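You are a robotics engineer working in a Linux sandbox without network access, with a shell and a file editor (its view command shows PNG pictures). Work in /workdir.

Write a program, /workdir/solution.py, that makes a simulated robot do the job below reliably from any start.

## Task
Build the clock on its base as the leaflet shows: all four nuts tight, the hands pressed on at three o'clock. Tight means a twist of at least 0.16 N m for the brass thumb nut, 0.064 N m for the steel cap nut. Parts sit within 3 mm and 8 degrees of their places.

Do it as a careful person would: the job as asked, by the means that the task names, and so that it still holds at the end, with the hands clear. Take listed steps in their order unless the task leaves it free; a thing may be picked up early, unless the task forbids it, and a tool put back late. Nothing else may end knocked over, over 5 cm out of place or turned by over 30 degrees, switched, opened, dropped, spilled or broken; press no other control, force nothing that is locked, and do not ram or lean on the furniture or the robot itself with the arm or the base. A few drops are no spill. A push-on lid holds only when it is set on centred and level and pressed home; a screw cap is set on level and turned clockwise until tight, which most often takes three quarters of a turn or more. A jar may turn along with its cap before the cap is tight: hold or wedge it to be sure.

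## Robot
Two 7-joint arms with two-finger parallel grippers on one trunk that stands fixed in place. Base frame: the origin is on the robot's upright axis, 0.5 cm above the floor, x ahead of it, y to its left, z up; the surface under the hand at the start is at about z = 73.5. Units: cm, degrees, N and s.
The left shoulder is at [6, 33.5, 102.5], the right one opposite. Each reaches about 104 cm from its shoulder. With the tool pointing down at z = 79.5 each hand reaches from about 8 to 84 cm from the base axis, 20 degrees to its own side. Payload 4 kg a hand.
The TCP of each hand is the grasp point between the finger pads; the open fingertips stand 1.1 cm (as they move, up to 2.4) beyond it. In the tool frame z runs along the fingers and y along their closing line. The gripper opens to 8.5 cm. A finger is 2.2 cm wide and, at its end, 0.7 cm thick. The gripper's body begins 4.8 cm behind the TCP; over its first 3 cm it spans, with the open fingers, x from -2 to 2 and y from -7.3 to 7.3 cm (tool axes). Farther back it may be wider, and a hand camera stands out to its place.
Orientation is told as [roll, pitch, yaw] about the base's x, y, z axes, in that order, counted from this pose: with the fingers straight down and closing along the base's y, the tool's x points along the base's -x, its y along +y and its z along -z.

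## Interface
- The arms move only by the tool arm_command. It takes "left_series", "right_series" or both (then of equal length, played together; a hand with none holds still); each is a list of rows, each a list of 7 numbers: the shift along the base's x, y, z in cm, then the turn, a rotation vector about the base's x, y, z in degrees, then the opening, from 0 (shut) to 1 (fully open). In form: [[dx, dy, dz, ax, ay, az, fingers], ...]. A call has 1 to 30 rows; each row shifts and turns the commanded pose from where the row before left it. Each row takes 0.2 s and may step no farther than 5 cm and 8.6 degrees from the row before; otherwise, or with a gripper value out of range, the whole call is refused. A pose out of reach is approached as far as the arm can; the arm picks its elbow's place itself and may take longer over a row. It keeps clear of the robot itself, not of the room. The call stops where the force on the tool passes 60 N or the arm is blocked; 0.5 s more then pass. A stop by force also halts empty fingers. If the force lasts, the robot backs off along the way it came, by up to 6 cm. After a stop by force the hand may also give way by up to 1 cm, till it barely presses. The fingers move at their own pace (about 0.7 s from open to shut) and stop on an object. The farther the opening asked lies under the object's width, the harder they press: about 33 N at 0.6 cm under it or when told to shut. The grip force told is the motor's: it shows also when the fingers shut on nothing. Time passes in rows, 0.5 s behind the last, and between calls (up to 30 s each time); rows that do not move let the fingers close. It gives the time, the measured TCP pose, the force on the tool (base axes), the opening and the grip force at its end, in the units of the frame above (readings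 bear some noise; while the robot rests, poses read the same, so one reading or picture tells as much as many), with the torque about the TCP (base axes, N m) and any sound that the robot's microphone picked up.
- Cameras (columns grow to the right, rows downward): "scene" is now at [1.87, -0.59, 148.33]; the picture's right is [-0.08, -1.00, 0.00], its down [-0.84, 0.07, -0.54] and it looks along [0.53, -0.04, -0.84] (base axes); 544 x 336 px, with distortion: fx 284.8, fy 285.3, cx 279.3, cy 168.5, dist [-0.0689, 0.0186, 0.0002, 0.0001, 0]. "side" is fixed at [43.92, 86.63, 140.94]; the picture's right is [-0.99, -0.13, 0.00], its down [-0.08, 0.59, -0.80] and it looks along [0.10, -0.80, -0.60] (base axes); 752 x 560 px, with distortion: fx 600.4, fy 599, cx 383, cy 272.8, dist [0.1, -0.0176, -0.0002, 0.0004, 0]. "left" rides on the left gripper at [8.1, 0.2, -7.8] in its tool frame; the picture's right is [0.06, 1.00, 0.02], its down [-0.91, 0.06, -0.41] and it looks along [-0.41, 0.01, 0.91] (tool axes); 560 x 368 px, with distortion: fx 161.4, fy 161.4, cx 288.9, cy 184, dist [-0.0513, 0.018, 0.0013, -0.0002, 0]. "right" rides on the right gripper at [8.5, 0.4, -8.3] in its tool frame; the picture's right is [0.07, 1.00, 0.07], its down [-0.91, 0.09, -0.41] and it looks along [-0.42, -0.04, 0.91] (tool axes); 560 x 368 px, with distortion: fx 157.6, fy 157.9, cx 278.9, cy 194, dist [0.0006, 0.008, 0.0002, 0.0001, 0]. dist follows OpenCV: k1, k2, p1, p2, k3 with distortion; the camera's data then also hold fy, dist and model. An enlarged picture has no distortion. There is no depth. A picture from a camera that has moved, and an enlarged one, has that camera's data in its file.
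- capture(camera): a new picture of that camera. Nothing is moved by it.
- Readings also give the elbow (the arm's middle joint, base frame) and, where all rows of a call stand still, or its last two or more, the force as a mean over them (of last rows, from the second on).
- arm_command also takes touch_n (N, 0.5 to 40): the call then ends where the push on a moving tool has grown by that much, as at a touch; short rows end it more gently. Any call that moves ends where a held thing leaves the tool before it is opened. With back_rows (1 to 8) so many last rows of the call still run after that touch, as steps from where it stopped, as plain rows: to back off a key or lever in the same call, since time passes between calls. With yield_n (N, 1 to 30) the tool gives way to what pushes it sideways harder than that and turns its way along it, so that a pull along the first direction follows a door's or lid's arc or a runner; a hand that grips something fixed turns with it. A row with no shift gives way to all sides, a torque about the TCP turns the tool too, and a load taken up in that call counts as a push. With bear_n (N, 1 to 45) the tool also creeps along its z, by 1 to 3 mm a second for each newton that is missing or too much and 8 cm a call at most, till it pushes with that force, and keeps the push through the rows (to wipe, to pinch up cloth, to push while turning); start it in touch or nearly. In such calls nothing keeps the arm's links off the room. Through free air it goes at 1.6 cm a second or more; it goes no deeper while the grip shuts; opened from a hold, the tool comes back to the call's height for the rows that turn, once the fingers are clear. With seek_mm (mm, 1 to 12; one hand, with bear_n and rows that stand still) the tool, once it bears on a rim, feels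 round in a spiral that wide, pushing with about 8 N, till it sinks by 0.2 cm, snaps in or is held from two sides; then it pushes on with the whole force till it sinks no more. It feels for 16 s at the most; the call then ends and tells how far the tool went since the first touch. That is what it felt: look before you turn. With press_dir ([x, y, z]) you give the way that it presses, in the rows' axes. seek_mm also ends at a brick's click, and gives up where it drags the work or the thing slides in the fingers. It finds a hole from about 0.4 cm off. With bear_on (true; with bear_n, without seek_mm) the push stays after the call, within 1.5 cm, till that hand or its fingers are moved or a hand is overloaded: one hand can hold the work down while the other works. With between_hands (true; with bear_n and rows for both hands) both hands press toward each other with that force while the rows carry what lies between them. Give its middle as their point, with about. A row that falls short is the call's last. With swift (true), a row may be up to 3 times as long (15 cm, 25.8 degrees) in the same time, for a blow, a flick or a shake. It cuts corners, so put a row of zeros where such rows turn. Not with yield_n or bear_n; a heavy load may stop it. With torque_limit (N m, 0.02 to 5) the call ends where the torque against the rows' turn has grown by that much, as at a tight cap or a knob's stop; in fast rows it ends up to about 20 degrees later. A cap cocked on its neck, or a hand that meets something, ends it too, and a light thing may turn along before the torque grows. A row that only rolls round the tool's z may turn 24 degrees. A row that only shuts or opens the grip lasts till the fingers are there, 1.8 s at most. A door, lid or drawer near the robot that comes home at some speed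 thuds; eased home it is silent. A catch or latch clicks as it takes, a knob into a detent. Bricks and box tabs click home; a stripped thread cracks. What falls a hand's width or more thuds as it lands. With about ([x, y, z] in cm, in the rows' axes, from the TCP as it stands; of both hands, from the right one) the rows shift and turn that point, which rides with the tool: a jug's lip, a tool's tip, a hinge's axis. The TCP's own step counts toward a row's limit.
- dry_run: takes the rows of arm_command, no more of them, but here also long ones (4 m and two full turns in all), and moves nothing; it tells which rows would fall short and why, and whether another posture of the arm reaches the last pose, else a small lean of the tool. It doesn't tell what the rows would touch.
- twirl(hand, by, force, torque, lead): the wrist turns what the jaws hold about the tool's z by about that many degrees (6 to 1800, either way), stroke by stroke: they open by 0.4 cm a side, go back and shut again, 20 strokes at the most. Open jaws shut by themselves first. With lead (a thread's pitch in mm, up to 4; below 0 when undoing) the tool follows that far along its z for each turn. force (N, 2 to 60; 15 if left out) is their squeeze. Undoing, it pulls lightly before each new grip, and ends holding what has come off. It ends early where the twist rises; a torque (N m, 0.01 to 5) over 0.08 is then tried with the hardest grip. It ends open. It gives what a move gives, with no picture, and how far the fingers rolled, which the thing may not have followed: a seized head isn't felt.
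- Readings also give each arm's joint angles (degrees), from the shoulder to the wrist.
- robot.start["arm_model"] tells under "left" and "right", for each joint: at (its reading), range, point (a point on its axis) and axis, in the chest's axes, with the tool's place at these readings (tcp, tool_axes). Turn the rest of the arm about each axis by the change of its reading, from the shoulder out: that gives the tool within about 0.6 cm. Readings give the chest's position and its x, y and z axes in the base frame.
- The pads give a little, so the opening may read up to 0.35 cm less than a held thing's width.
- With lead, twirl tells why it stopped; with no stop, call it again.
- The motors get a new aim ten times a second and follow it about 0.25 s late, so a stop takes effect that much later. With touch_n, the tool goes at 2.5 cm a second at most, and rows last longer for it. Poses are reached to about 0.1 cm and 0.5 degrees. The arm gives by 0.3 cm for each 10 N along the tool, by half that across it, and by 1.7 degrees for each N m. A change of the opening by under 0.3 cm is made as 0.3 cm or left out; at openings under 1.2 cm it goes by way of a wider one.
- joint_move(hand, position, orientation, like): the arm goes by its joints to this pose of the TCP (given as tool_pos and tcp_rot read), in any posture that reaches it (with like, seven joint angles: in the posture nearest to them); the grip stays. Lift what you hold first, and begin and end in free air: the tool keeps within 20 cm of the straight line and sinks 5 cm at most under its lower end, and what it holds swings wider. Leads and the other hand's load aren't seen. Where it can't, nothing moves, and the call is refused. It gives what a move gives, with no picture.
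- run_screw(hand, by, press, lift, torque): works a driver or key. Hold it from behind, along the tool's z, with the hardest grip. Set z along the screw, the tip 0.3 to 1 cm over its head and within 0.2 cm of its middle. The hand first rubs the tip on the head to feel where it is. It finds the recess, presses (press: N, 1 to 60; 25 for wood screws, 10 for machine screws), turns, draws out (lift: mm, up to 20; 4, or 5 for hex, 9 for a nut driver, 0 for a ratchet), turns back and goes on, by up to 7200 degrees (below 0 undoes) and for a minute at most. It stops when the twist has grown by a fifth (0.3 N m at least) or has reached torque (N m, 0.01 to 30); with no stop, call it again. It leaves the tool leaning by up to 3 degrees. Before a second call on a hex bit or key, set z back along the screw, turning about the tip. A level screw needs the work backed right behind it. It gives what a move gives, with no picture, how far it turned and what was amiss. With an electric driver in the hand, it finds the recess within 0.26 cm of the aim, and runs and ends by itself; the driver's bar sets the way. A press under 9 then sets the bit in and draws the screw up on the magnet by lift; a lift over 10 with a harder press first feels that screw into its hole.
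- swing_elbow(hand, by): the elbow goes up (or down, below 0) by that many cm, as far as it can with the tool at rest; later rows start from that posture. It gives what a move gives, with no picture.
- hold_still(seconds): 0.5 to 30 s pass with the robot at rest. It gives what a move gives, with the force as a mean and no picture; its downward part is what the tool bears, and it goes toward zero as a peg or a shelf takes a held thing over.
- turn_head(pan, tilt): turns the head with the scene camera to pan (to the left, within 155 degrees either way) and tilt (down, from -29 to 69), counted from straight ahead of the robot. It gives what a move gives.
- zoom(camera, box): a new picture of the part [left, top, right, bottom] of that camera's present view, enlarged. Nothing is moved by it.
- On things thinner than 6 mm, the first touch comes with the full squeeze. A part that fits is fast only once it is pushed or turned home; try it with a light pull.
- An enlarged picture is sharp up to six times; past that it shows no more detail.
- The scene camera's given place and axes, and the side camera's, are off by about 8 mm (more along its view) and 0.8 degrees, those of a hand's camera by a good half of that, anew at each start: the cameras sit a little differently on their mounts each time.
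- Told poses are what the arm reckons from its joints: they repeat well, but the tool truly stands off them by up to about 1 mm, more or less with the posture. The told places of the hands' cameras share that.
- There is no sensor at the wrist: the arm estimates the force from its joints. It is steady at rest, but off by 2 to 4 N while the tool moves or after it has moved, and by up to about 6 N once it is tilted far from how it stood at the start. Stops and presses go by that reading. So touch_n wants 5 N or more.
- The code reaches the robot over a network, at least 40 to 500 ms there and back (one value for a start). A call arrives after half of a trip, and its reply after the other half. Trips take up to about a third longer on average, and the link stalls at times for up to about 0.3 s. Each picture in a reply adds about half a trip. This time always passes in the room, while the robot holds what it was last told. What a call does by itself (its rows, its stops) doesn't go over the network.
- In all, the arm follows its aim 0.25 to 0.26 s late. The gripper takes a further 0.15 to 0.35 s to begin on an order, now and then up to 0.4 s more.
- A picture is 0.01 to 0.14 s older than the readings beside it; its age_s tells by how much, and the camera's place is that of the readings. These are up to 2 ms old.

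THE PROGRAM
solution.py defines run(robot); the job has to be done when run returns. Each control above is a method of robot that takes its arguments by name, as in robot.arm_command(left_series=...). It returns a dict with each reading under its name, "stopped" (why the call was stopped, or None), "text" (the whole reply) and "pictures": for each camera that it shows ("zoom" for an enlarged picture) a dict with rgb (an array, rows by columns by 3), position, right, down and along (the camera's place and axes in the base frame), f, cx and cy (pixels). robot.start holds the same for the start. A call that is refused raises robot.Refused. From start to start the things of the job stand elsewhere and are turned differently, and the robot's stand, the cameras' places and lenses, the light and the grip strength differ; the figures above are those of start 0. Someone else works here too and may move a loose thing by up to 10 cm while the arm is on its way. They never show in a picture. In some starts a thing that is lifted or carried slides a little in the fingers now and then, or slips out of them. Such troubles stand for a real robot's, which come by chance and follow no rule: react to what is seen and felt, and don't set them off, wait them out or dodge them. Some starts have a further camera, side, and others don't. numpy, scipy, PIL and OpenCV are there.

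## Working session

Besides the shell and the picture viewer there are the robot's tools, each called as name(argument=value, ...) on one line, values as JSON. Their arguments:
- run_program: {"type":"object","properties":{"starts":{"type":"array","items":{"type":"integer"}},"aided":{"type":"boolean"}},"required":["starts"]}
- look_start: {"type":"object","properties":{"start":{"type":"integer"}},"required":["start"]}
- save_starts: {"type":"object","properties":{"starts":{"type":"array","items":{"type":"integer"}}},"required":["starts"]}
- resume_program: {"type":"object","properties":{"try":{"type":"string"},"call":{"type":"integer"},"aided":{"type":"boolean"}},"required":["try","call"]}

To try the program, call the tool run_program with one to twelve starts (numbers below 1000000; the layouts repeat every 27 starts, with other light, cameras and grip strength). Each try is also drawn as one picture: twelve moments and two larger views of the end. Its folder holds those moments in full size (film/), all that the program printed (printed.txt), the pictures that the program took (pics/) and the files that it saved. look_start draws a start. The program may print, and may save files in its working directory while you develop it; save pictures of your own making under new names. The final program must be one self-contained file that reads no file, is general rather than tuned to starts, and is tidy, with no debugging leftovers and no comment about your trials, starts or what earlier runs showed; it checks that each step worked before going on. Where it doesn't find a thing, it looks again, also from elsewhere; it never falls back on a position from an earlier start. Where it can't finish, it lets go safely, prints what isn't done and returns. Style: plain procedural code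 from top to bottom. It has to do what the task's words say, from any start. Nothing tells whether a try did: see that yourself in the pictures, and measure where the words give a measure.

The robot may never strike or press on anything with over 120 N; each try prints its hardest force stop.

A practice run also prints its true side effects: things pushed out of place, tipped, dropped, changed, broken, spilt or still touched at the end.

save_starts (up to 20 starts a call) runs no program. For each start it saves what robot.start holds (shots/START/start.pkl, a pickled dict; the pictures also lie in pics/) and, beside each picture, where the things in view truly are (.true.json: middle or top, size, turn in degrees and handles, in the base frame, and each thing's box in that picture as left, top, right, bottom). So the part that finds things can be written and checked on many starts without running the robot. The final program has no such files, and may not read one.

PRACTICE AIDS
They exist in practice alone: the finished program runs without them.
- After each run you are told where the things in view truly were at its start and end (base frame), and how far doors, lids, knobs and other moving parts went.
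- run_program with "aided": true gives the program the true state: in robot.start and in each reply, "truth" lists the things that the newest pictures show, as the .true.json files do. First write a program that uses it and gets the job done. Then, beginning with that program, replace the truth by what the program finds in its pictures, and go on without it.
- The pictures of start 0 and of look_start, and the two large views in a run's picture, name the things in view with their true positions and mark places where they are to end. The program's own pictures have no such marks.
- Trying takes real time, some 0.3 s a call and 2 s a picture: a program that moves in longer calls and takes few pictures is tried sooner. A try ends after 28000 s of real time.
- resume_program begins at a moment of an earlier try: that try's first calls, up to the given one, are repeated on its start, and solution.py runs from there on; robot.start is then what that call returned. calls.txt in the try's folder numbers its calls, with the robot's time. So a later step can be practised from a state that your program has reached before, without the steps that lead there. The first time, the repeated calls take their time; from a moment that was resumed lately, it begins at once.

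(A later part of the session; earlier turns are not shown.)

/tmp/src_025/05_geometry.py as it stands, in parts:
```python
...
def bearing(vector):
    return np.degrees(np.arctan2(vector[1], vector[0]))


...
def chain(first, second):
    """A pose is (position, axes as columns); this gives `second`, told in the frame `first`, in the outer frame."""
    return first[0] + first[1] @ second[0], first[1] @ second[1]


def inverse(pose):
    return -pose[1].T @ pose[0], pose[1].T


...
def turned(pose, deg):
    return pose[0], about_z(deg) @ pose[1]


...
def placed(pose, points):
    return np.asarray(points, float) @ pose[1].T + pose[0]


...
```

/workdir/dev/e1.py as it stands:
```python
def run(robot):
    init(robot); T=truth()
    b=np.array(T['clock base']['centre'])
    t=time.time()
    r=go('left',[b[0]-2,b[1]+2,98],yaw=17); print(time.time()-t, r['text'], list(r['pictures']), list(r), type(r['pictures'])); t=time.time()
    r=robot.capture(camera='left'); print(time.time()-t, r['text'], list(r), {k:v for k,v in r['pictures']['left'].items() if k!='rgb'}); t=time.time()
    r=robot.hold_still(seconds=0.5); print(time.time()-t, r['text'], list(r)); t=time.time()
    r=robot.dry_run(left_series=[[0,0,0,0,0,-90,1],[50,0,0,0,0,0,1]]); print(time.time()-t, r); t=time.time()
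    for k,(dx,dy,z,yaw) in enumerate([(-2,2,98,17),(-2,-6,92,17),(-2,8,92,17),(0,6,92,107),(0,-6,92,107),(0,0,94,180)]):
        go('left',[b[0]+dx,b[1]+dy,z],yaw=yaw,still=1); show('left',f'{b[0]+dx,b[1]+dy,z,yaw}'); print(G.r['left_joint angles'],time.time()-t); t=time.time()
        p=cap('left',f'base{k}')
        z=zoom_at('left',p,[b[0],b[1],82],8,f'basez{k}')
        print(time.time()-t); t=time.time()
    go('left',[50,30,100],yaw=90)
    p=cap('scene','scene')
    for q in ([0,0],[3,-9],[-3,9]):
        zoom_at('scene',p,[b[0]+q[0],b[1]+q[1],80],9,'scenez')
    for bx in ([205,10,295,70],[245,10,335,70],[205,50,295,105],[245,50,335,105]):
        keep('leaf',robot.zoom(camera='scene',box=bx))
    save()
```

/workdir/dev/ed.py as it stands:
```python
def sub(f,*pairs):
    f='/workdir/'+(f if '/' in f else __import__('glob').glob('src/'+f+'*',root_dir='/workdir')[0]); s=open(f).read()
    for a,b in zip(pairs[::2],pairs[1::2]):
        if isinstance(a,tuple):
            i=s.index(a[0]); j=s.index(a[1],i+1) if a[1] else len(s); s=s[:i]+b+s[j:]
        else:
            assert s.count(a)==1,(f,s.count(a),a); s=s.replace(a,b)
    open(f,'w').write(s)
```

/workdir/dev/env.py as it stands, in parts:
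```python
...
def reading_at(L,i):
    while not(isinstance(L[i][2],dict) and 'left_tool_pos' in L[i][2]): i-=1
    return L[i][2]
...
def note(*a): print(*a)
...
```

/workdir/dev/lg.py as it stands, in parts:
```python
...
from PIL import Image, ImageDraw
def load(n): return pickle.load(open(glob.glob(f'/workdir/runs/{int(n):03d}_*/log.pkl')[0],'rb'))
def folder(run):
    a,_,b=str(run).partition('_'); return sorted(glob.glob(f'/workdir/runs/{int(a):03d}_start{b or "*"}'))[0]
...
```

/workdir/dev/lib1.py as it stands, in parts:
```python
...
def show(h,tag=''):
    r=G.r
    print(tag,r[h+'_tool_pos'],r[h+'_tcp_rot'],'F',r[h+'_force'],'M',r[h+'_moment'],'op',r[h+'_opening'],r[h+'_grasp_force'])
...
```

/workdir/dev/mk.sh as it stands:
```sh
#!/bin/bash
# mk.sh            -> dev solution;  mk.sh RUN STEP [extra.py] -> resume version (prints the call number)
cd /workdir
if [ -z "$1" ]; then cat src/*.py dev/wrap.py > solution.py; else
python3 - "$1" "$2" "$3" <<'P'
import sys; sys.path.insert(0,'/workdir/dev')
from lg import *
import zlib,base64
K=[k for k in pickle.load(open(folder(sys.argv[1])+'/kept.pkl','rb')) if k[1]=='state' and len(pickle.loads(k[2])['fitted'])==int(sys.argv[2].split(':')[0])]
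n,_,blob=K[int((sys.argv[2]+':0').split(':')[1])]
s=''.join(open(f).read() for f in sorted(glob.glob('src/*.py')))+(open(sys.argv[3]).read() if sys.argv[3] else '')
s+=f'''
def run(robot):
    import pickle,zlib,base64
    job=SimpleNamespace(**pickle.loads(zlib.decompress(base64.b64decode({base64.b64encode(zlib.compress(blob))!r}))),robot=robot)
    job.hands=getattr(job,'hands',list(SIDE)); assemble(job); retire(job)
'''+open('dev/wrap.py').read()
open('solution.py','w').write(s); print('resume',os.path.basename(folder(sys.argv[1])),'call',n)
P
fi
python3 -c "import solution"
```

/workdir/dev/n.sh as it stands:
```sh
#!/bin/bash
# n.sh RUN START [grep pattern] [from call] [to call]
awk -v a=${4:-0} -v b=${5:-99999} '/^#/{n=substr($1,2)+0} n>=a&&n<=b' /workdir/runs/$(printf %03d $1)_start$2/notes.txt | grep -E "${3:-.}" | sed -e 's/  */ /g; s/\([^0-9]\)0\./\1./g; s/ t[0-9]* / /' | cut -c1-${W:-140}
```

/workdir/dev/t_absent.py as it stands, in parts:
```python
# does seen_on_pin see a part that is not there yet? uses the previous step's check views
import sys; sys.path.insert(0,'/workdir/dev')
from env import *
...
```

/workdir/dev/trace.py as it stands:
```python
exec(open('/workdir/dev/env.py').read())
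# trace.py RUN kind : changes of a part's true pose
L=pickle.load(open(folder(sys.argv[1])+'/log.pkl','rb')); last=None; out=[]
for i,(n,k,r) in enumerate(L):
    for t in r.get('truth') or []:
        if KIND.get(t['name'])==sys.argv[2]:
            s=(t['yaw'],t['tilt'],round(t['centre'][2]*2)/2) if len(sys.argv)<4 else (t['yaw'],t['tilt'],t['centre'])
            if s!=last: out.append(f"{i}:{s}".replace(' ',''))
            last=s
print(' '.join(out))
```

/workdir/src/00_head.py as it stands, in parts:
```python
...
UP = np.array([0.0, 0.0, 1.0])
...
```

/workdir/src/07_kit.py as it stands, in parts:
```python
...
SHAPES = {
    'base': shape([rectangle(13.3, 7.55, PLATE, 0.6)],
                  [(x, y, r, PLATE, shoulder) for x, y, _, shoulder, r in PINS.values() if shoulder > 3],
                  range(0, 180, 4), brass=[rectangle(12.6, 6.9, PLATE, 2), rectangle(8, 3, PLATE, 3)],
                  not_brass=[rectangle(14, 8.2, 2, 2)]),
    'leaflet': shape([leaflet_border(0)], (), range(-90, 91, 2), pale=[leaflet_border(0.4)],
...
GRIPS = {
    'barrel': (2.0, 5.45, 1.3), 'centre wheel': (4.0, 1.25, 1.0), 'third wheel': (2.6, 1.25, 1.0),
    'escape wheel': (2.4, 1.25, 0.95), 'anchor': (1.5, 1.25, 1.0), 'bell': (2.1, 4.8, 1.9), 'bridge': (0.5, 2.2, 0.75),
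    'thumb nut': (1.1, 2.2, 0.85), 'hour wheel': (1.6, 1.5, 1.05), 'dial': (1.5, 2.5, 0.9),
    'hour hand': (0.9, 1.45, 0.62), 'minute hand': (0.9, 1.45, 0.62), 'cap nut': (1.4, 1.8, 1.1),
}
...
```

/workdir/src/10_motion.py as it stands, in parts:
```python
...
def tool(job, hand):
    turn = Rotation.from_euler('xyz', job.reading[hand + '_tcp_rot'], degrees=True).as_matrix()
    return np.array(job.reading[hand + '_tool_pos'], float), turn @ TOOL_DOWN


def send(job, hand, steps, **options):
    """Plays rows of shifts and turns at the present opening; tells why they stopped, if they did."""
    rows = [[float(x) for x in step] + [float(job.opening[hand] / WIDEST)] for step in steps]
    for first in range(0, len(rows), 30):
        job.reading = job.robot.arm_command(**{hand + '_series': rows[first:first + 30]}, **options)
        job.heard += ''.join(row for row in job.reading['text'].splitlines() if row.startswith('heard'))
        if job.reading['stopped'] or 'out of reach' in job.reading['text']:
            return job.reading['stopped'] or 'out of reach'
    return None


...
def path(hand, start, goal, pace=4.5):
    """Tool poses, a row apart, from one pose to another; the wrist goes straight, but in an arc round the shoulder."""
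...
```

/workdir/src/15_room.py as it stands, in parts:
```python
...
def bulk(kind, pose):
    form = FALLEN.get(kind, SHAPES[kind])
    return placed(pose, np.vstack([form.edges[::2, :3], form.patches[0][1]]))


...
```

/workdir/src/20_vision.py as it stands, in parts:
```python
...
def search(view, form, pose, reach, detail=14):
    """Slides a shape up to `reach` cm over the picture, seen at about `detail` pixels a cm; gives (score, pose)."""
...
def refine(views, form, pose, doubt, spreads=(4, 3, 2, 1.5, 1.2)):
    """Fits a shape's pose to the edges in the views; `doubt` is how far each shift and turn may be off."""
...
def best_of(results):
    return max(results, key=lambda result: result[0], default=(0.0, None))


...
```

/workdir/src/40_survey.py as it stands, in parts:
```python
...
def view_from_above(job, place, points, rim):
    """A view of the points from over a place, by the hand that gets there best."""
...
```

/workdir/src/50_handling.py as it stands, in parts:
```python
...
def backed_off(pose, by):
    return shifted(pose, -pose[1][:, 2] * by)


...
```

```bash
cd /workdir && cat > dev/c.py <<'E'
# c.py RUN_START a b kind: readings per call
import sys; sys.path.insert(0,'/workdir/dev')
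from lg import *
L=pickle.load(open(folder(sys.argv[1])+'/log.pkl','rb'))
for i in range(int(sys.argv[2]),int(sys.argv[3])+1):
    n,k,r=L[i]
    if n=='arm_command':
        h='left' if 'left_series' in k else 'right'
        print(i,str([np.round(np.sum(k[h+'_series'],0)[:3],2).tolist(),r[h+'_tool_pos'],r[h+'_tcp_rot'],r[h+'_force'],r[h+'_moment'],bool(r['stopped']),[(t['centre'],t['tilt'],t['yaw']) for t in r.get('truth',[]) if sys.argv[4] in t['name']]]).replace(' ',''))
E
W=135 dev/n.sh 44 380 . 322 352; python3 dev/c.py 44_380 348 363 bridge; grep -h "ROCK" runs/0[234]*/notes.txt | awk '{print $4}' | uniq -c | tr '\n' ' ' | sed 's/  */ /g'
```

```text
#323 inspect bridge .89 off [ .09 -.07 -.04] .1 tilt 0 lean .0
#326 take bridge [-.01 .05 .03] 2.2 False
#328 in hand bridge .82 [ .09 -.03 . ] lean .22 off [ .1 -.06 -.11] -180.0 tilt 0 2.2
#342 locate 13 [.02 .03 .05] [-.01 -.07 . ] off [ .04 -.05 .05] tilt 0
#343 in hand bridge .73 [ .03 -.03 . ] lean .14 off [-. .09 -.14] 179.8 tilt 0 2.2
#346 in hand bridge .72 [-.02 .04 . ] lean .2 off [ .01 .07 -.05] -179.9 tilt 0 2.2
#348 settle 2 .03 .25
#349 gate 0 -.56 [-.4, -2.5, -1.8]
#352 ROCK 3.94
348 [[-0.04,0.01,0.0],[73.57,-15.15,89.77],[-0.1,12.0,-86.5],[-0.7,-1.8,-2.8],[0.31,-0.03,-0.09],False,[([73.5,-14.9,87.7],0,-86.0)]]
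349 [[0.0,0.0,-0.93],[73.62,-15.13,88.83],[-0.2,12.0,-86.5],[-0.4,-2.5,-1.8],[0.34,-0.09,-0.06],False,[([73.6,-14.9,86.8],0,-86.0)]]
350 [[0.0,0.0,-4.52],[73.64,-15.15,88.25],[-0.1,12.0,-86.5],[-0.5,-1.5,0.4],[0.13,-0.02,0.04],True,[([73.6,-14.9,86.2],0,-86.0)]]
351 [[0.0,0.0,-3.94],[73.64,-15.15,88.25],[-0.1,12.0,-86.5],[-0.3,-1.3,0.4],[0.14,0.03,0.04],True,[([73.6,-14.9,86.2],0,-86.0)]]
352 [[0.0,0.0,-3.94],[73.63,-15.15,88.25],[-0.1,12.0,-86.5],[0.2,-1.8,0.2],[0.21,0.14,0.08],True,[([73.6,-14.9,86.2],0,-86.0)]]
353 [[0.0,0.0,0.0],[73.62,-15.17,88.24],[0.2,12.4,-86.4],[0.3,-1.2,3.4],[0.21,-0.05,-0.19],False,[([73.6,-14.9,86.2],0,-86.0)]]
354 [[0.0,0.0,-3.93],[73.61,-15.17,88.25],[0.1,12.3,-86.4],[0.1,-0.6,0.8],[0.12,-0.08,-0.19],True,[([73.5,-14.9,86.2],0,-86.0)]]
355 [[0.0,0.0,-3.94],[73.6,-15.17,88.24],[0.3,12.5,-86.4],[0.2,-0.6,0.6],[0.12,-0.09,-0.19],True,[([73.5,-14.9,86.2],0,-86.0)]]
356 [[0.0,0.0,0.0],[73.59,-15.16,88.25],[0.0,12.2,-86.4],[-0.3,-2.5,2.5],[0.37,0.01,-0.19],False,[([73.5,-14.9,86.2],0,-86.0)]]
357 [[0.0,0.0,-3.94],[73.56,-15.16,88.25],[0.2,12.3,-86.3],[0.4,-2.1,0.1],[0.36,-0.01,-0.21],True,[([73.5,-14.9,86.2],0,-86.0)]]
358 [[0.0,0.0,-3.94],[73.54,-15.16,88.24],[0.0,12.4,-86.4],[0.1,-2.1,0.5],[0.25,0.15,-0.1],True,[([73.5,-14.9,86.2],0,-86.0)]]
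359 [[0.0,0.0,0.0],[73.57,-15.16,88.24],[-0.2,12.4,-86.7],[-0.6,-1.1,3.7],[0.22,-0.01,-0.02],False,[([73.5,-14.9,86.2],0,-86.0)]]
360 [[0.0,0.0,-3.93],[73.55,-15.16,88.24],[-0.1,12.4,-86.5],[-0.2,-0.9,1.1],[0.1,-0.04,-0.13],True,[([73.5,-14.9,86.2],0,-86.0)]]
361 [[0.0,0.0,-3.93],[73.54,-15.17,88.24],[0.1,12.6,-86.5],[0.3,-1.5,1.1],[0.14,-0.04,-0.11],True,[([73.5,-14.9,86.2],1,-86.0)]]
362 [[0.0,0.0,0.0],[73.55,-15.16,88.25],[-0.1,12.3,-86.6],[-0.6,-2.1,3.7],[0.28,-0.09,-0.1],False,[([73.5,-14.9,86.2],0,-86.0)]]
363 [[0.0,0.0,0.0],[73.55,-15.15,88.25],[-0.2,12.2,-86.7],[0.3,-1.9,-0.2],[0.25,-0.13,-0.11],False,[([73.5,-14.7,82.3],0,-86.0)]]
 1 0.44 3 0.43 1 3.92 2 0.41 2 0.4 1 4.18 1 4.03 1 4.01 4 4.09 2 4.12 2 4.13 1 4.08 1 0.51 1 0.5 1 0.51 1 0.48 1 3.94 3 3.93 1 0.42 
```

```bash
cd /workdir && python3 dev/trace.py 44_383 "minute hand" | cut -c1-700; W=135 dev/n.sh 44 383 . | awk '/== minute hand/{f=1} /== cap/{exit} f' | tail -12;  grep -H -A0 "seated \(hour\|minute\) hand" runs/03[56]*/notes.txt runs/044*/notes.txt | sed -E 's/.*\] +(-?[0-9.]+) true.*/\1/' | awk '{a=$1<0?-$1:$1; if (a>2.5) printf "%s ", $1} END{print "of", NR}'
```

```text
0:(67.0,0,74.0) 1196:(67.0,0,77.0) 1198:(-126.0,0,86.0) 1199:(-112.0,0,88.0) 1206:(-112.0,0,88.5) 1207:(-112.0,0,87.0) 1212:(-112.0,0,86.0) 1213:(-112.0,0,84.5) 1214:(-111.0,6,84.5) 1226:(-117.0,0,84.5)
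#1205 in hand minute hand .68 [-.01 .04 . ] lean .1 off [-.04 .01 -.05] .6 tilt 0 1.39
#1208 in hand minute hand .7 [-.01 -.03 -.05] lean 3.53 off [-.03 .02 -.15] .5 tilt 0 1.39
#1211 settle 3 .04 -.0
#1212 gate 0 -.49 [-2.2, 1.1, -2.4]
#1213 lowered .07 0 [-2.5, .8, -1.6] 1.39
#1219 seated minute hand 2 .75 [-.04 .01 .15] .59 true off [.05 .06 .56] -.5 tilt 6
#1224 settle 3 .03 -.0
#1226 >> ['heard: snap']
#1226 press 12 [ .07 .09 -.04] heard: snap .52 [-2.7, .0, 3.1]
#1233 seated minute hand 2 .74 [-. .01 -.02] -4.97 true off [ .01 -.05 .06] 5.5 tilt 0
#1235 ANCHOR .81 3.24 off [-.03 .02 .08] -.3 tilt 1
#1235 state 14
3.51 2.8 2.96 -2.66 -2.75 2.66 -4.97 of 287
```

```bash
cd /workdir/dev && python3 - <<'E'
from ed import sub
sub('50',
("def outdone(", "    rivals += [(kind"),
'''def outdone(job, views, kind, score, pose):
    """Whether a part that looks much like this one, or the same wheel turned over, fits better in its place."""
    elsewhere = [kind] + [name for name, _ in job.fitted if not on_clock(job, pose[0])]
    rivals = [(other, backed_off(pose, GRIPS[other][0] - GRIPS[kind][0]))
              for group in (HANDS, TRAIN) if kind in group for other in group if other not in elsewhere]
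''',
"outdone([high, low], kind", "outdone(job, [high, low], kind",
"+ (way.drop or -0.1)", "+ (way.drop or (0.25 if kind in HANDS else -0.1))",
"def press_home(job, step, way):", '''def snapped(job):
    """Whether the part has been heard to snap on, and not to pop off since."""
    return job.heard.rfind('snap') > job.heard.rfind('pop')


def press_home(job, step, way):''',
"if 'snap' not in job.heard and", "if not snapped(job) and")
sub('40',
"def examine(job, kind, pose):", '''def on_clock(job, point):
    return (abs(placed(inverse(job.base), point)[:2]) < [19, 13]).all()


def examine(job, kind, pose):''',
"    on_clock = (abs(placed(inverse(job.base), middle)[:2]) < [19, 13]).all()\n", "",
"4 * on_clock * UP", "4 * on_clock(job, middle) * UP",
"if score < 0.5 and on_clock:", "if score < 0.5 and on_clock(job, middle):")
sub('70',
("# ------", "def push_anchor"),
'''# ---------------------------------------------------------------- parts that point

def turn_of(view, form, seat, span):
    """By how many degrees, up to `span`, the view shows a shape turned from its seat."""
    _, pose = best_of(search(view, form, turned(seat, turn), 0.4, 30) for turn in range(-span, span + 1, 2))
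    _, pose = refine([view], form, pose, [0.1, 0.1, 0.1, 1e-4, 1e-4, 0.05])
    note('ANCHOR' if span < 90 else 'HAND', _, bearing(pose[1][:, 0] @ seat[1]))
    return bearing(pose[1][:, 0] @ seat[1])


def shows_three(job):
    seats = {kind: chain(job.base, seat) for kind, seat in job.fitted}
    view = view_from_above(job, placed(seats['dial'], [2, 2, 0]), bulk('dial', seats['dial']), 0.5)
    return all(abs(turn_of(view, SHAPES[kind], seats[kind], 180)) < 8 for kind in HANDS)


def anchor_turn(job, seat):
    """By how many degrees the anchor is askew, as its arms on either side of the bridge show."""
    view = view_from_above(job, placed(seat, [-3, 0, 0]), bulk('anchor arms', seat), 1)
    return turn_of(view, SHAPES['anchor arms'], seat, 14)


''')
sub('90',
"        if 'snap' not in job.heard:\n", "        if not snapped(job):\n",
"signs = 'snap' in job.heard,", "signs = snapped(job),",
"for _ in range(10)):", "for _ in range(14)):",
"""            job.faults.append('the anchor is askew')
""", """            job.faults.append('the anchor is askew')
    if not shows_three(job):
        job.faults.append("the hands do not show three o'clock")
""")
E
cd /workdir; grep -n "snap'" src/*.py | cut -c1-140; python3 dev/final.py; dev/mk.sh 44_378 13
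```

```text
src/50_handling.py:307:    return job.heard.rfind('snap') > job.heard.rfind('pop')
2019 lines
resume 044_start378 call 882
```

```bash
cd /workdir && dev/mk.sh
```

```text
(no output)
```

run_program(starts=[378,389,390,391,392,393,394,395,396,397,398,399], aided=true)

```text
start 378: the program ran to its end; ended at 1618 s after 1063 calls; force stops 0; side effects: none; picture: runs/045_start378/film.png
truly, at the start (base frame, cm): clock base middle [52.3, -4.9, 80.1], turned 92.0 degrees; spring barrel middle [47.5, 21.1, 74.8], turned -146.0 degrees; centre wheel middle [62.6, 44.2, 75.8], turned 162.0 degrees; copper third wheel middle [74.1, 34.2, 75.1], turned 156.0 degrees; steel escape wheel middle [40.1, 20.3, 75.0], turned 160.0 degrees; black anchor middle [35.0, 13.1, 74.5], turned 121.0 degrees; brass bridge middle [37.7, -13.6, 75.2], turned 102.0 degrees; clock bell middle [44.5, 42.0, 74.8], turned -99.0 degrees; small hour wheel middle [28.2, -22.8, 74.6], turned -80.0 degrees; dial ring middle [61.9, -35.7, 74.5], turned -105.0 degrees; brass thumb nut middle [44.5, -23.4, 74.3], turned -113.0 degrees; brass thumb nut middle [51.8, -28.8, 74.3], turned -22.0 degrees; brass thumb nut middle [43.0, -38.5, 74.3], turned -46.0 degrees; short hour hand middle [66.0, -51.1, 74.2], turned -35.0 degrees; long minute hand middle [33.9, -40.2, 74.2], turned 64.0 degrees; steel cap nut middle [42.8, 29.6, 74.5], turned 51.0 degrees
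truly, at the end (base frame, cm): clock base middle [52.2, -4.9, 80.1], turned 92.0 degrees; spring barrel middle [52.4, -9.3, 77.1], turned -164.0 degrees; centre wheel middle [52.2, -4.9, 78.2], turned 103.0 degrees; copper third wheel middle [52.1, -1.2, 79.5], turned 88.0 degrees; steel escape wheel middle [52.0, 2.0, 80.0], turned 151.0 degrees; black anchor middle [51.9, 4.5, 80.4], turned 92.0 degrees; brass bridge middle [52.2, -4.9, 81.6], turned 92.0 degrees; clock bell middle [47.6, -15.5, 79.3], turned -154.0 degrees; small hour wheel middle [52.2, -4.9, 82.7], turned -142.0 degrees; dial ring middle [52.2, -4.9, 82.4], turned 92.0 degrees; brass thumb nut middle [52.6, -16.7, 82.4], turned 167.0 degrees; brass thumb nut middle [51.8, 6.9, 82.4], turned 6.0 degrees; brass thumb nut middle [47.6, -15.5, 80.9], turned -54.0 degrees; short hour hand middle [52.2, -2.7, 84.0], turned 92.0 degrees; long minute hand middle [49.0, -5.0, 84.9], turned 92.0 degrees; steel cap nut middle [52.2, -4.9, 86.1], turned 13.0 degrees
The clock is built.

start 389: the program ran to its end; ended at 1982 s after 1126 calls; force stops 0; side effects: none; picture: runs/045_start389/film.png
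truly, at the start (base frame, cm): clock base middle [65.7, -9.9, 79.7], turned -103.0 degrees; spring barrel middle [75.0, 37.8, 74.4], turned 164.0 degrees; centre wheel middle [56.5, 31.7, 75.4], turned 134.0 degrees; copper third wheel middle [65.9, 16.9, 75.7], turned 133.0 degrees; steel escape wheel middle [49.4, 18.2, 74.6], turned -82.0 degrees; black anchor middle [92.0, 20.0, 74.1], turned 117.0 degrees; brass bridge middle [51.5, -6.8, 74.8], turned 65.0 degrees; clock bell middle [54.9, 16.1, 74.4], turned -74.0 degrees; small hour wheel middle [44.0, -8.1, 74.2], turned -128.0 degrees; dial ring middle [62.9, -33.8, 74.1], turned 7.0 degrees; brass thumb nut middle [51.1, -32.8, 73.9], turned 149.0 degrees; brass thumb nut middle [46.8, -29.9, 73.9], turned 49.0 degrees; brass thumb nut middle [41.5, -40.0, 73.9], turned 75.0 degrees; short hour hand middle [60.4, -48.8, 73.8], turned -101.0 degrees; long minute hand middle [51.8, -45.5, 73.8], turned -90.0 degrees; steel cap nut middle [51.8, -27.2, 74.1], turned -178.0 degrees
truly, at the end (base frame, cm): clock base middle [65.7, -9.9, 79.7], turned -103.0 degrees; spring barrel middle [66.7, -5.5, 76.7], turned 111.0 degrees; centre wheel middle [65.8, -9.9, 77.8], turned 88.0 degrees; copper third wheel middle [64.9, -13.5, 79.1], turned 139.0 degrees; steel escape wheel middle [64.2, -16.6, 79.6], turned -92.0 degrees; black anchor middle [63.6, -19.1, 80.0], turned -102.0 degrees; brass bridge middle [65.7, -9.8, 81.2], turned 77.0 degrees; clock bell middle [73.0, -0.8, 78.9], turned -117.0 degrees; small hour wheel middle [65.7, -9.9, 82.3], turned -145.0 degrees; dial ring middle [65.7, -9.9, 82.0], turned -103.0 degrees; brass thumb nut middle [68.4, 1.6, 82.0], turned 82.0 degrees; brass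 thumb nut middle [63.1, -21.4, 82.0], turned 49.0 degrees; brass thumb nut middle [72.9, -0.8, 80.5], turned -165.0 degrees; short hour hand middle [65.3, -12.0, 83.6], turned -102.0 degrees; long minute hand middle [68.9, -10.7, 84.5], turned -104.0 degrees; steel cap nut middle [65.7, -9.9, 85.7], turned -131.0 degrees
The clock is built.

start 390: the program ran to its end; ended at 2146 s after 1121 calls; force stops 0; side effects: none; picture: runs/045_start390/film.png
truly, at the start (base frame, cm): clock base middle [67.0, 9.3, 79.3], turned -79.0 degrees; spring barrel middle [46.9, 36.5, 74.0], turned -1.0 degrees; centre wheel middle [57.6, 32.7, 75.0], turned -133.0 degrees; copper third wheel middle [72.4, 31.9, 74.3], turned -111.0 degrees; steel escape wheel middle [62.9, 43.8, 75.2], turned -133.0 degrees; black anchor middle [44.3, 46.6, 73.8], turned -118.0 degrees; brass bridge middle [52.0, 11.7, 74.5], turned 109.0 degrees; clock bell middle [48.3, 1.2, 74.1], turned -167.0 degrees; small hour wheel middle [52.9, 45.5, 73.8], turned -178.0 degrees; dial ring middle [72.9, -13.8, 73.8], turned -58.0 degrees; brass thumb nut middle [82.8, 45.6, 73.6], turned -81.0 degrees; brass thumb nut middle [58.2, -13.3, 73.6], turned -68.0 degrees; brass thumb nut middle [55.9, -23.3, 73.6], turned -7.0 degrees; short hour hand middle [65.7, -31.3, 73.5], turned -124.0 degrees; long minute hand middle [86.6, -31.3, 73.5], turned 115.0 degrees; steel cap nut middle [55.0, -15.0, 73.7], turned -56.0 degrees
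truly, at the end (base frame, cm): clock base middle [66.9, 9.4, 79.3], turned -79.0 degrees; spring barrel middle [66.1, 13.7, 76.4], turned -30.0 degrees; centre wheel middle [66.9, 9.4, 77.4], turned 180.0 degrees; copper third wheel middle [67.7, 5.8, 78.7], turned -172.0 degrees; steel escape wheel middle [68.3, 2.6, 79.2], turned 178.0 degrees; black anchor middle [68.8, 0.1, 79.6], turned -75.0 degrees; brass bridge middle [66.9, 9.4, 80.9], turned 101.0 degrees; clock bell middle [69.8, 20.6, 78.6], turned -66.0 degrees; small hour wheel middle [67.0, 9.4, 81.9], turned 122.0 degrees; dial ring middle [66.9, 9.4, 81.6], turned -79.0 degrees; brass thumb nut middle [64.6, 20.9, 81.7], turned -171.0 degrees; brass thumb nut middle [69.3, -2.2, 81.7], turned -90.0 degrees; brass thumb nut middle [69.8, 20.6, 80.2], turned 49.0 degrees; short hour hand middle [67.4, 7.3, 83.2], turned -78.0 degrees; long minute hand middle [70.1, 10.0, 84.1], turned -78.0 degrees; steel cap nut middle [66.9, 9.4, 85.3], turned -35.0 degrees
The clock is built.

start 391: the program ran to its end; ended at 2073 s after 1056 calls; force stops 0; side effects: none; picture: runs/045_start391/film.png
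truly, at the start (base frame, cm): clock base middle [68.9, 3.5, 80.1], turned -98.0 degrees; spring barrel middle [63.1, 24.9, 74.8], turned 15.0 degrees; centre wheel middle [54.6, 36.9, 75.8], turned -12.0 degrees; copper third wheel middle [73.9, 37.9, 76.1], turned -121.0 degrees; steel escape wheel middle [54.2, 27.4, 75.0], turned 64.0 degrees; black anchor middle [50.6, -10.7, 74.6], turned 164.0 degrees; brass bridge middle [50.3, 8.6, 75.3], turned 82.0 degrees; clock bell middle [53.8, -20.6, 74.9], turned 140.0 degrees; small hour wheel middle [62.5, 45.2, 74.6], turned 22.0 degrees; dial ring middle [73.1, -25.7, 74.6], turned -172.0 degrees; brass thumb nut middle [71.2, 47.5, 74.4], turned -105.0 degrees; brass thumb nut middle [47.1, -17.7, 74.4], turned 145.0 degrees; brass thumb nut middle [59.9, -30.4, 74.4], turned 49.0 degrees; short hour hand middle [72.8, -40.1, 74.3], turned -10.0 degrees; long minute hand middle [43.9, -35.9, 74.3], turned -33.0 degrees; steel cap nut middle [86.2, 35.6, 74.5], turned -169.0 degrees
truly, at the end (base frame, cm): clock base middle [68.9, 3.5, 80.1], turned -98.0 degrees; spring barrel middle [69.5, 7.9, 77.2], turned -23.0 degrees; centre wheel middle [68.9, 3.5, 78.2], turned 13.0 degrees; copper third wheel middle [68.4, -0.1, 79.5], turned -78.0 degrees; steel escape wheel middle [68.0, -3.3, 80.0], turned -35.0 degrees; black anchor middle [67.6, -5.8, 80.4], turned -97.0 degrees; brass bridge middle [68.9, 3.5, 81.7], turned 82.0 degrees; clock bell middle [75.3, 13.3, 79.4], turned 173.0 degrees; small hour wheel middle [68.8, 3.5, 82.7], turned 6.0 degrees; dial ring middle [68.9, 3.5, 82.4], turned -98.0 degrees; brass thumb nut middle [70.5, 15.2, 82.5], turned -108.0 degrees; brass thumb nut middle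 [67.3, -8.2, 82.5], turned 132.0 degrees; brass thumb nut middle [75.3, 13.2, 81.0], turned 140.0 degrees; short hour hand middle [68.6, 1.4, 84.0], turned -97.0 degrees; long minute hand middle [72.1, 3.1, 84.9], turned -96.0 degrees; steel cap nut middle [68.9, 3.5, 86.1], turned 154.0 degrees
The clock is built.

start 392: the program ran to its end; ended at 1618 s after 1039 calls; force stops 0; side effects: none; picture: runs/045_start392/film.png
truly, at the start (base frame, cm): clock base middle [67.5, 26.1, 80.5], turned -63.0 degrees; spring barrel middle [43.4, 64.2, 75.2], turned -79.0 degrees; centre wheel middle [56.6, 55.1, 76.2], turned 58.0 degrees; copper third wheel middle [55.1, 43.0, 75.5], turned -175.0 degrees; steel escape wheel middle [75.1, 51.1, 75.4], turned 150.0 degrees; black anchor middle [59.5, 72.7, 75.0], turned 145.0 degrees; brass bridge middle [51.1, 22.0, 75.7], turned -77.0 degrees; clock bell middle [56.8, -6.5, 75.3], turned -25.0 degrees; small hour wheel middle [66.6, 5.8, 75.0], turned -171.0 degrees; dial ring middle [87.7, -0.7, 75.0], turned 89.0 degrees; brass thumb nut middle [55.1, 2.3, 74.8], turned 122.0 degrees; brass thumb nut middle [45.3, 40.6, 74.8], turned 173.0 degrees; brass thumb nut middle [60.8, -2.6, 74.8], turned -112.0 degrees; short hour hand middle [65.4, -21.2, 74.7], turned -16.0 degrees; long minute hand middle [70.6, -3.8, 74.7], turned -119.0 degrees; steel cap nut middle [55.5, 67.4, 74.9], turned -123.0 degrees
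truly, at the end (base frame, cm): clock base middle [67.5, 26.1, 80.5], turned -63.0 degrees; spring barrel middle [65.5, 30.1, 77.6], turned -132.0 degrees; centre wheel middle [67.5, 26.1, 78.6], turned 3.0 degrees; copper third wheel middle [69.1, 22.9, 79.9], turned 130.0 degrees; steel escape wheel middle [70.6, 20.0, 80.4], turned 106.0 degrees; black anchor middle [71.7, 17.7, 80.8], turned -59.0 degrees; brass bridge middle [67.5, 26.1, 82.1], turned -63.0 degrees; clock bell middle [67.2, 37.8, 79.8], turned -19.0 degrees; small hour wheel middle [67.5, 26.2, 83.1], turned -145.0 degrees; dial ring middle [67.5, 26.1, 82.8], turned -63.0 degrees; brass thumb nut middle [72.8, 15.6, 82.9], turned 130.0 degrees; brass thumb nut middle [67.2, 37.8, 81.4], turned 152.0 degrees; brass thumb nut middle [62.2, 36.7, 82.9], turned -87.0 degrees; short hour hand middle [68.4, 24.2, 84.4], turned -63.0 degrees; long minute hand middle [70.4, 27.5, 85.3], turned -64.0 degrees; steel cap nut middle [67.5, 26.1, 86.5], turned -156.0 degrees
The clock is built.

start 393: the program ran to its end; ended at 1694 s after 1070 calls; force stops 0; side effects: none; picture: runs/045_start393/film.png
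truly, at the start (base frame, cm): clock base middle [51.9, -0.4, 79.4], turned -176.0 degrees; spring barrel middle [37.6, 16.0, 74.1], turned -108.0 degrees; centre wheel middle [56.9, 20.4, 76.1], turned 49.0 degrees; copper third wheel middle [43.8, 33.0, 74.4], turned 76.0 degrees; steel escape wheel middle [34.2, 40.1, 74.3], turned 161.0 degrees; black anchor middle [28.9, 17.0, 73.8], turned 48.0 degrees; brass bridge middle [33.0, -6.9, 74.5], turned 98.0 degrees; clock bell middle [48.3, 44.4, 74.1], turned 21.0 degrees; small hour wheel middle [51.3, -19.7, 73.9], turned 0.0 degrees; dial ring middle [73.3, -38.3, 73.8], turned 96.0 degrees; brass thumb nut middle [46.1, -26.0, 73.6], turned -64.0 degrees; brass thumb nut middle [50.1, -35.9, 73.6], turned 98.0 degrees; brass thumb nut middle [35.2, 33.0, 73.6], turned 148.0 degrees; short hour hand middle [50.0, -49.2, 73.5], turned 136.0 degrees; long minute hand middle [60.3, -50.7, 73.5], turned 116.0 degrees; steel cap nut middle [38.0, -32.1, 73.8], turned -111.0 degrees
truly, at the end (base frame, cm): clock base middle [51.9, -0.4, 79.4], turned -176.0 degrees; spring barrel middle [56.3, -0.1, 76.4], turned -114.0 degrees; centre wheel middle [51.9, -0.5, 77.4], turned 42.0 degrees; copper third wheel middle [48.2, -0.7, 78.7], turned 54.0 degrees; steel escape wheel middle [45.0, -0.9, 79.2], turned 61.0 degrees; black anchor middle [42.5, -1.1, 79.7], turned -172.0 degrees; brass bridge middle [51.9, -0.4, 80.9], turned -176.0 degrees; clock bell middle [62.7, -4.6, 78.6], turned -61.0 degrees; small hour wheel middle [51.8, -0.4, 82.0], turned 12.0 degrees; dial ring middle [51.9, -0.4, 81.6], turned -176.0 degrees; brass thumb nut middle [63.6, 0.5, 81.7], turned -42.0 degrees; brass thumb nut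 middle [40.1, -1.3, 81.7], turned 137.0 degrees; brass thumb nut middle [62.7, -4.6, 80.2], turned 84.0 degrees; short hour hand middle [49.7, -0.6, 83.2], turned -175.0 degrees; long minute hand middle [52.0, -3.6, 84.2], turned -177.0 degrees; steel cap nut middle [51.9, -0.4, 85.3], turned -86.0 degrees
The clock is built.

start 394: the program ran to its end; ended at 1981 s after 1165 calls; force stops 0; side effects: none; picture: runs/045_start394/film.png
truly, at the start (base frame, cm): clock base middle [74.1, -11.7, 79.6], turned -94.0 degrees; spring barrel middle [58.2, 30.3, 74.3], turned -165.0 degrees; centre wheel middle [69.4, 14.2, 75.3], turned -158.0 degrees; copper third wheel middle [59.3, 13.3, 74.6], turned 23.0 degrees; steel escape wheel middle [82.1, 31.8, 74.5], turned 3.0 degrees; black anchor middle [52.7, -15.6, 74.0], turned -178.0 degrees; brass bridge middle [60.5, -4.7, 74.7], turned -101.0 degrees; clock bell middle [68.1, 29.0, 74.3], turned -179.0 degrees; small hour wheel middle [53.0, 17.1, 74.1], turned -130.0 degrees; dial ring middle [71.1, -40.1, 74.0], turned -88.0 degrees; brass thumb nut middle [68.1, 42.3, 73.8], turned 45.0 degrees; brass thumb nut middle [48.1, -25.0, 73.8], turned -89.0 degrees; brass thumb nut middle [57.7, -31.9, 73.8], turned -128.0 degrees; short hour hand middle [67.1, -56.6, 73.7], turned 38.0 degrees; long minute hand middle [49.0, -52.4, 73.7], turned 80.0 degrees; steel cap nut middle [46.9, -33.3, 74.0], turned -57.0 degrees
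truly, at the end (base frame, cm): clock base middle [74.0, -11.7, 79.6], turned -94.0 degrees; spring barrel middle [74.4, -7.2, 76.6], turned 52.0 degrees; centre wheel middle [74.1, -11.7, 77.7], turned 158.0 degrees; copper third wheel middle [73.8, -15.3, 79.0], turned 28.0 degrees; steel escape wheel middle [73.6, -18.6, 79.5], turned 16.0 degrees; black anchor middle [73.4, -21.0, 79.9], turned -90.0 degrees; brass bridge middle [74.1, -11.7, 81.1], turned -94.0 degrees; clock bell middle [79.8, -1.6, 78.8], turned -163.0 degrees; small hour wheel middle [74.0, -11.7, 82.2], turned 137.0 degrees; dial ring middle [74.0, -11.7, 81.9], turned -94.0 degrees; brass thumb nut middle [74.9, 0.1, 81.9], turned -21.0 degrees; brass thumb nut middle [79.8, -1.5, 80.4], turned -159.0 degrees; brass thumb nut middle [73.2, -23.4, 81.9], turned -140.0 degrees; short hour hand middle [73.9, -13.8, 83.5], turned -93.0 degrees; long minute hand middle [77.3, -11.8, 84.4], turned -93.0 degrees; steel cap nut middle [74.0, -11.7, 85.6], turned -81.0 degrees
The clock is built.

start 395: the program ran to its end; ended at 1880 s after 1114 calls; force stops 0; side effects: none; picture: runs/045_start395/film.png
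truly, at the start (base frame, cm): clock base middle [67.1, 3.1, 80.5], turned -84.0 degrees; spring barrel middle [51.3, 16.8, 75.2], turned -41.0 degrees; centre wheel middle [65.1, 49.7, 76.2], turned -125.0 degrees; copper third wheel middle [80.1, 32.7, 75.5], turned -3.0 degrees; steel escape wheel middle [81.0, 22.8, 75.4], turned 0.0 degrees; black anchor middle [55.9, -24.3, 75.0], turned 179.0 degrees; brass bridge middle [52.8, -4.5, 75.7], turned -88.0 degrees; clock bell middle [58.5, 29.6, 75.3], turned -49.0 degrees; small hour wheel middle [63.3, -24.1, 75.0], turned 6.0 degrees; dial ring middle [76.2, -21.5, 75.0], turned 98.0 degrees; brass thumb nut middle [48.6, -26.8, 74.8], turned 176.0 degrees; brass thumb nut middle [64.0, -18.6, 74.8], turned -53.0 degrees; brass thumb nut middle [50.9, 45.3, 74.8], turned -36.0 degrees; short hour hand middle [57.7, -33.1, 74.7], turned -2.0 degrees; long minute hand middle [56.1, -38.4, 74.7], turned 96.0 degrees; steel cap nut middle [55.3, 40.2, 74.9], turned -55.0 degrees
truly, at the end (base frame, cm): clock base middle [67.1, 3.1, 80.5], turned -84.0 degrees; spring barrel middle [66.7, 7.5, 77.6], turned -54.0 degrees; centre wheel middle [67.1, 3.1, 78.6], turned -163.0 degrees; copper third wheel middle [67.5, -0.5, 79.9], turned 41.0 degrees; steel escape wheel middle [67.8, -3.7, 80.4], turned -50.0 degrees; black anchor middle [68.1, -6.3, 80.8], turned -80.0 degrees; brass bridge middle [67.1, 3.1, 82.1], turned -84.0 degrees; clock bell middle [71.1, 14.1, 79.8], turned -72.0 degrees; small hour wheel middle [67.2, 3.1, 83.1], turned 2.0 degrees; dial ring middle [67.1, 3.1, 82.8], turned -84.0 degrees; brass thumb nut middle [71.0, 14.1, 81.4], turned -123.0 degrees; brass thumb nut middle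 [68.3, -8.6, 82.9], turned -45.0 degrees; brass thumb nut middle [65.9, 14.8, 82.9], turned -99.0 degrees; short hour hand middle [67.3, 1.0, 84.4], turned -84.0 degrees; long minute hand middle [70.3, 3.6, 85.3], turned -82.0 degrees; steel cap nut middle [67.1, 3.1, 86.5], turned -89.0 degrees
The clock is built.

start 396: the program ran to its end; ended at 2049 s after 1168 calls; force stops 0; side effects: none; picture: runs/045_start396/film.png
truly, at the start (base frame, cm): clock base middle [72.3, 11.0, 80.7], turned -72.0 degrees; spring barrel middle [67.2, 33.8, 75.4], turned -78.0 degrees; centre wheel middle [58.4, 41.5, 76.4], turned -177.0 degrees; copper third wheel middle [54.1, 29.1, 75.7], turned -155.0 degrees; steel escape wheel middle [75.1, 44.8, 76.6], turned 134.0 degrees; black anchor middle [65.1, -9.2, 75.1], turned 134.0 degrees; brass bridge middle [57.1, 3.7, 75.8], turned 85.0 degrees; clock bell middle [74.2, 54.0, 75.4], turned -70.0 degrees; small hour wheel middle [65.0, -16.4, 75.2], turned -90.0 degrees; dial ring middle [80.4, -16.4, 75.1], turned -35.0 degrees; brass thumb nut middle [65.1, -24.4, 74.9], turned -172.0 degrees; brass thumb nut middle [62.2, 52.3, 74.9], turned 29.0 degrees; brass thumb nut middle [68.7, 42.0, 74.9], turned 66.0 degrees; short hour hand middle [75.1, -41.0, 74.8], turned -154.0 degrees; long minute hand middle [62.2, -32.4, 74.8], turned -41.0 degrees; steel cap nut middle [56.9, -22.9, 75.1], turned 79.0 degrees
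truly, at the end (base frame, cm): clock base middle [72.3, 11.0, 80.7], turned -72.0 degrees; spring barrel middle [70.9, 15.2, 77.7], turned -99.0 degrees; centre wheel middle [72.3, 11.0, 78.8], turned 161.0 degrees; copper third wheel middle [73.5, 7.5, 80.1], turned -148.0 degrees; steel escape wheel middle [74.5, 4.5, 80.6], turned 92.0 degrees; black anchor middle [75.2, 2.0, 81.0], turned -67.0 degrees; brass bridge middle [72.2, 11.0, 82.2], turned 109.0 degrees; clock bell middle [73.8, 22.5, 79.9], turned -52.0 degrees; small hour wheel middle [72.3, 11.0, 83.3], turned -92.0 degrees; dial ring middle [72.3, 11.0, 82.9], turned -72.0 degrees; brass thumb nut middle [76.0, -0.2, 83.0], turned 134.0 degrees; brass thumb nut middle [68.6, 22.2, 83.0], turned -21.0 degrees; brass thumb nut middle [73.7, 22.5, 81.5], turned 31.0 degrees; short hour hand middle [72.9, 8.9, 84.6], turned -73.0 degrees; long minute hand middle [75.3, 12.1, 85.5], turned -70.0 degrees; steel cap nut middle [72.3, 11.0, 86.6], turned 117.0 degrees
The clock is built.

start 397: the program ran to its end; ended at 1961 s after 1130 calls; force stops 0; side effects: none; picture: runs/045_start397/film.png
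truly, at the start (base frame, cm): clock base middle [68.9, 10.7, 79.4], turned -87.0 degrees; spring barrel middle [63.4, 64.8, 74.2], turned 94.0 degrees; centre wheel middle [75.7, 49.4, 76.2], turned -99.0 degrees; copper third wheel middle [67.6, 35.5, 74.5], turned 180.0 degrees; steel escape wheel middle [66.7, 49.8, 74.4], turned 179.0 degrees; black anchor middle [59.6, 53.4, 73.9], turned -77.0 degrees; brass bridge middle [52.5, 10.1, 74.6], turned -74.0 degrees; clock bell middle [85.4, 27.0, 74.2], turned -74.0 degrees; small hour wheel middle [68.8, -22.5, 74.0], turned -13.0 degrees; dial ring middle [86.3, -14.3, 73.9], turned -16.0 degrees; brass thumb nut middle [81.7, 48.7, 73.7], turned 129.0 degrees; brass thumb nut middle [56.4, -20.5, 73.7], turned 121.0 degrees; brass thumb nut middle [56.3, -13.3, 73.7], turned 44.0 degrees; short hour hand middle [70.7, -37.5, 73.6], turned -135.0 degrees; long minute hand middle [69.5, -28.8, 73.6], turned 70.0 degrees; steel cap nut middle [66.5, -6.3, 73.9], turned 9.0 degrees
truly, at the end (base frame, cm): clock base middle [68.9, 10.7, 79.4], turned -87.0 degrees; spring barrel middle [68.7, 15.2, 76.5], turned 28.0 degrees; centre wheel middle [68.9, 10.7, 77.5], turned -143.0 degrees; copper third wheel middle [69.1, 7.1, 78.8], turned 113.0 degrees; steel escape wheel middle [69.2, 3.8, 79.3], turned 111.0 degrees; black anchor middle [69.4, 1.3, 79.8], turned -84.0 degrees; brass bridge middle [68.9, 10.7, 81.0], turned -87.0 degrees; clock bell middle [73.5, 21.5, 78.7], turned -39.0 degrees; small hour wheel middle [69.0, 10.7, 82.1], turned -10.0 degrees; dial ring middle [68.9, 10.7, 81.7], turned -87.0 degrees; brass thumb nut middle [73.4, 21.4, 80.3], turned 150.0 degrees; brass thumb nut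 middle [68.4, 22.5, 81.8], turned 128.0 degrees; brass thumb nut middle [69.5, -1.1, 81.8], turned 48.0 degrees; short hour hand middle [69.0, 8.6, 83.3], turned -87.0 degrees; long minute hand middle [72.1, 11.0, 84.3], turned -85.0 degrees; steel cap nut middle [68.9, 10.7, 85.4], turned -69.0 degrees
The clock is built.

start 398: the program ran to its end; ended at 1611 s after 1024 calls; force stops 0; side effects: none; picture: runs/045_start398/film.png
truly, at the start (base frame, cm): clock base middle [66.9, -2.7, 79.7], turned -78.0 degrees; spring barrel middle [48.4, 11.6, 74.4], turned 27.0 degrees; centre wheel middle [53.1, 35.6, 75.4], turned 80.0 degrees; copper third wheel middle [67.2, 38.8, 74.8], turned 175.0 degrees; steel escape wheel middle [59.1, 26.5, 74.7], turned 159.0 degrees; black anchor middle [77.7, 29.9, 74.2], turned -43.0 degrees; brass bridge middle [46.0, -9.6, 74.9], turned 103.0 degrees; clock bell middle [50.7, 25.8, 74.5], turned 98.0 degrees; small hour wheel middle [50.6, -35.7, 74.2], turned -98.0 degrees; dial ring middle [73.1, -31.6, 74.2], turned -58.0 degrees; brass thumb nut middle [56.4, -13.6, 74.0], turned 83.0 degrees; brass thumb nut middle [52.3, -30.7, 74.0], turned 13.0 degrees; brass thumb nut middle [36.8, 28.1, 74.0], turned -94.0 degrees; short hour hand middle [59.6, -46.8, 73.9], turned -92.0 degrees; long minute hand middle [65.5, -51.9, 73.9], turned 12.0 degrees; steel cap nut middle [58.1, -38.7, 74.1], turned 32.0 degrees
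truly, at the end (base frame, cm): clock base middle [66.9, -2.7, 79.7], turned -78.0 degrees; spring barrel middle [65.9, 1.6, 76.8], turned 30.0 degrees; centre wheel middle [66.9, -2.7, 77.8], turned -1.0 degrees; copper third wheel middle [67.7, -6.3, 79.1], turned 85.0 degrees; steel escape wheel middle [68.3, -9.5, 79.6], turned 91.0 degrees; black anchor middle [68.8, -11.9, 80.0], turned -74.0 degrees; brass bridge middle [66.9, -2.8, 81.3], turned 102.0 degrees; clock bell middle [69.6, 8.7, 79.0], turned 88.0 degrees; small hour wheel middle [66.9, -2.8, 82.3], turned -86.0 degrees; dial ring middle [66.9, -2.7, 82.0], turned -78.0 degrees; brass thumb nut middle [64.4, 8.8, 82.1], turned 164.0 degrees; brass thumb nut middle [69.4, -14.3, 82.1], turned 14.0 degrees; brass thumb nut middle [69.6, 8.6, 80.6], turned -99.0 degrees; short hour hand middle [67.3, -4.8, 83.6], turned -78.0 degrees; long minute hand middle [70.0, -2.0, 84.5], turned -76.0 degrees; steel cap nut middle [66.9, -2.7, 85.7], turned 73.0 degrees
The clock is built.

start 399: the program ran to its end; ended at 2213 s after 1282 calls; force stops 0; side effects: none; picture: runs/045_start399/film.png
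truly, at the start (base frame, cm): clock base middle [78.3, -14.5, 79.9], turned -99.0 degrees; spring barrel middle [74.0, 12.6, 74.6], turned -63.0 degrees; centre wheel middle [59.3, 22.7, 75.6], turned -43.0 degrees; copper third wheel middle [60.0, 10.6, 74.9], turned -129.0 degrees; steel escape wheel middle [87.8, 7.7, 74.8], turned 119.0 degrees; black anchor middle [72.2, 20.8, 74.3], turned 16.0 degrees; brass bridge middle [59.8, -6.2, 75.0], turned 79.0 degrees; clock bell middle [55.0, -24.6, 74.6], turned -96.0 degrees; small hour wheel middle [66.3, 32.2, 74.4], turned 100.0 degrees; dial ring middle [75.0, -41.7, 74.3], turned -103.0 degrees; brass thumb nut middle [62.9, -22.0, 74.1], turned 93.0 degrees; brass thumb nut middle [70.8, 30.9, 74.1], turned -93.0 degrees; brass thumb nut middle [59.5, -30.0, 74.1], turned 172.0 degrees; short hour hand middle [67.5, -60.8, 74.0], turned 128.0 degrees; long minute hand middle [53.4, -54.2, 74.0], turned -127.0 degrees; steel cap nut middle [52.4, -38.0, 74.3], turned -99.0 degrees
truly, at the end (base frame, cm): clock base middle [78.3, -14.5, 79.9], turned -98.0 degrees; spring barrel middle [78.9, -10.1, 76.9], turned -46.0 degrees; centre wheel middle [78.3, -14.5, 78.0], turned -110.0 degrees; copper third wheel middle [77.7, -18.1, 79.3], turned -128.0 degrees; steel escape wheel middle [77.3, -21.3, 79.8], turned 127.0 degrees; black anchor middle [76.9, -23.8, 80.2], turned -94.0 degrees; brass bridge middle [78.3, -14.5, 81.4], turned 82.0 degrees; clock bell middle [84.9, -4.8, 79.1], turned -105.0 degrees; small hour wheel middle [78.3, -14.5, 82.5], turned 66.0 degrees; dial ring middle [78.3, -14.5, 82.1], turned -98.0 degrees; brass thumb nut middle [76.6, -26.2, 82.2], turned 125.0 degrees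; brass thumb nut middle [84.8, -4.8, 80.7], turned -88.0 degrees; brass thumb nut middle [80.0, -2.8, 82.2], turned 126.0 degrees; short hour hand middle [78.0, -16.6, 83.8], turned -98.0 degrees; long minute hand middle [81.5, -14.9, 84.7], turned -97.0 degrees; steel cap nut middle [78.3, -14.5, 85.8], turned -98.0 degrees
The clock is built.
```

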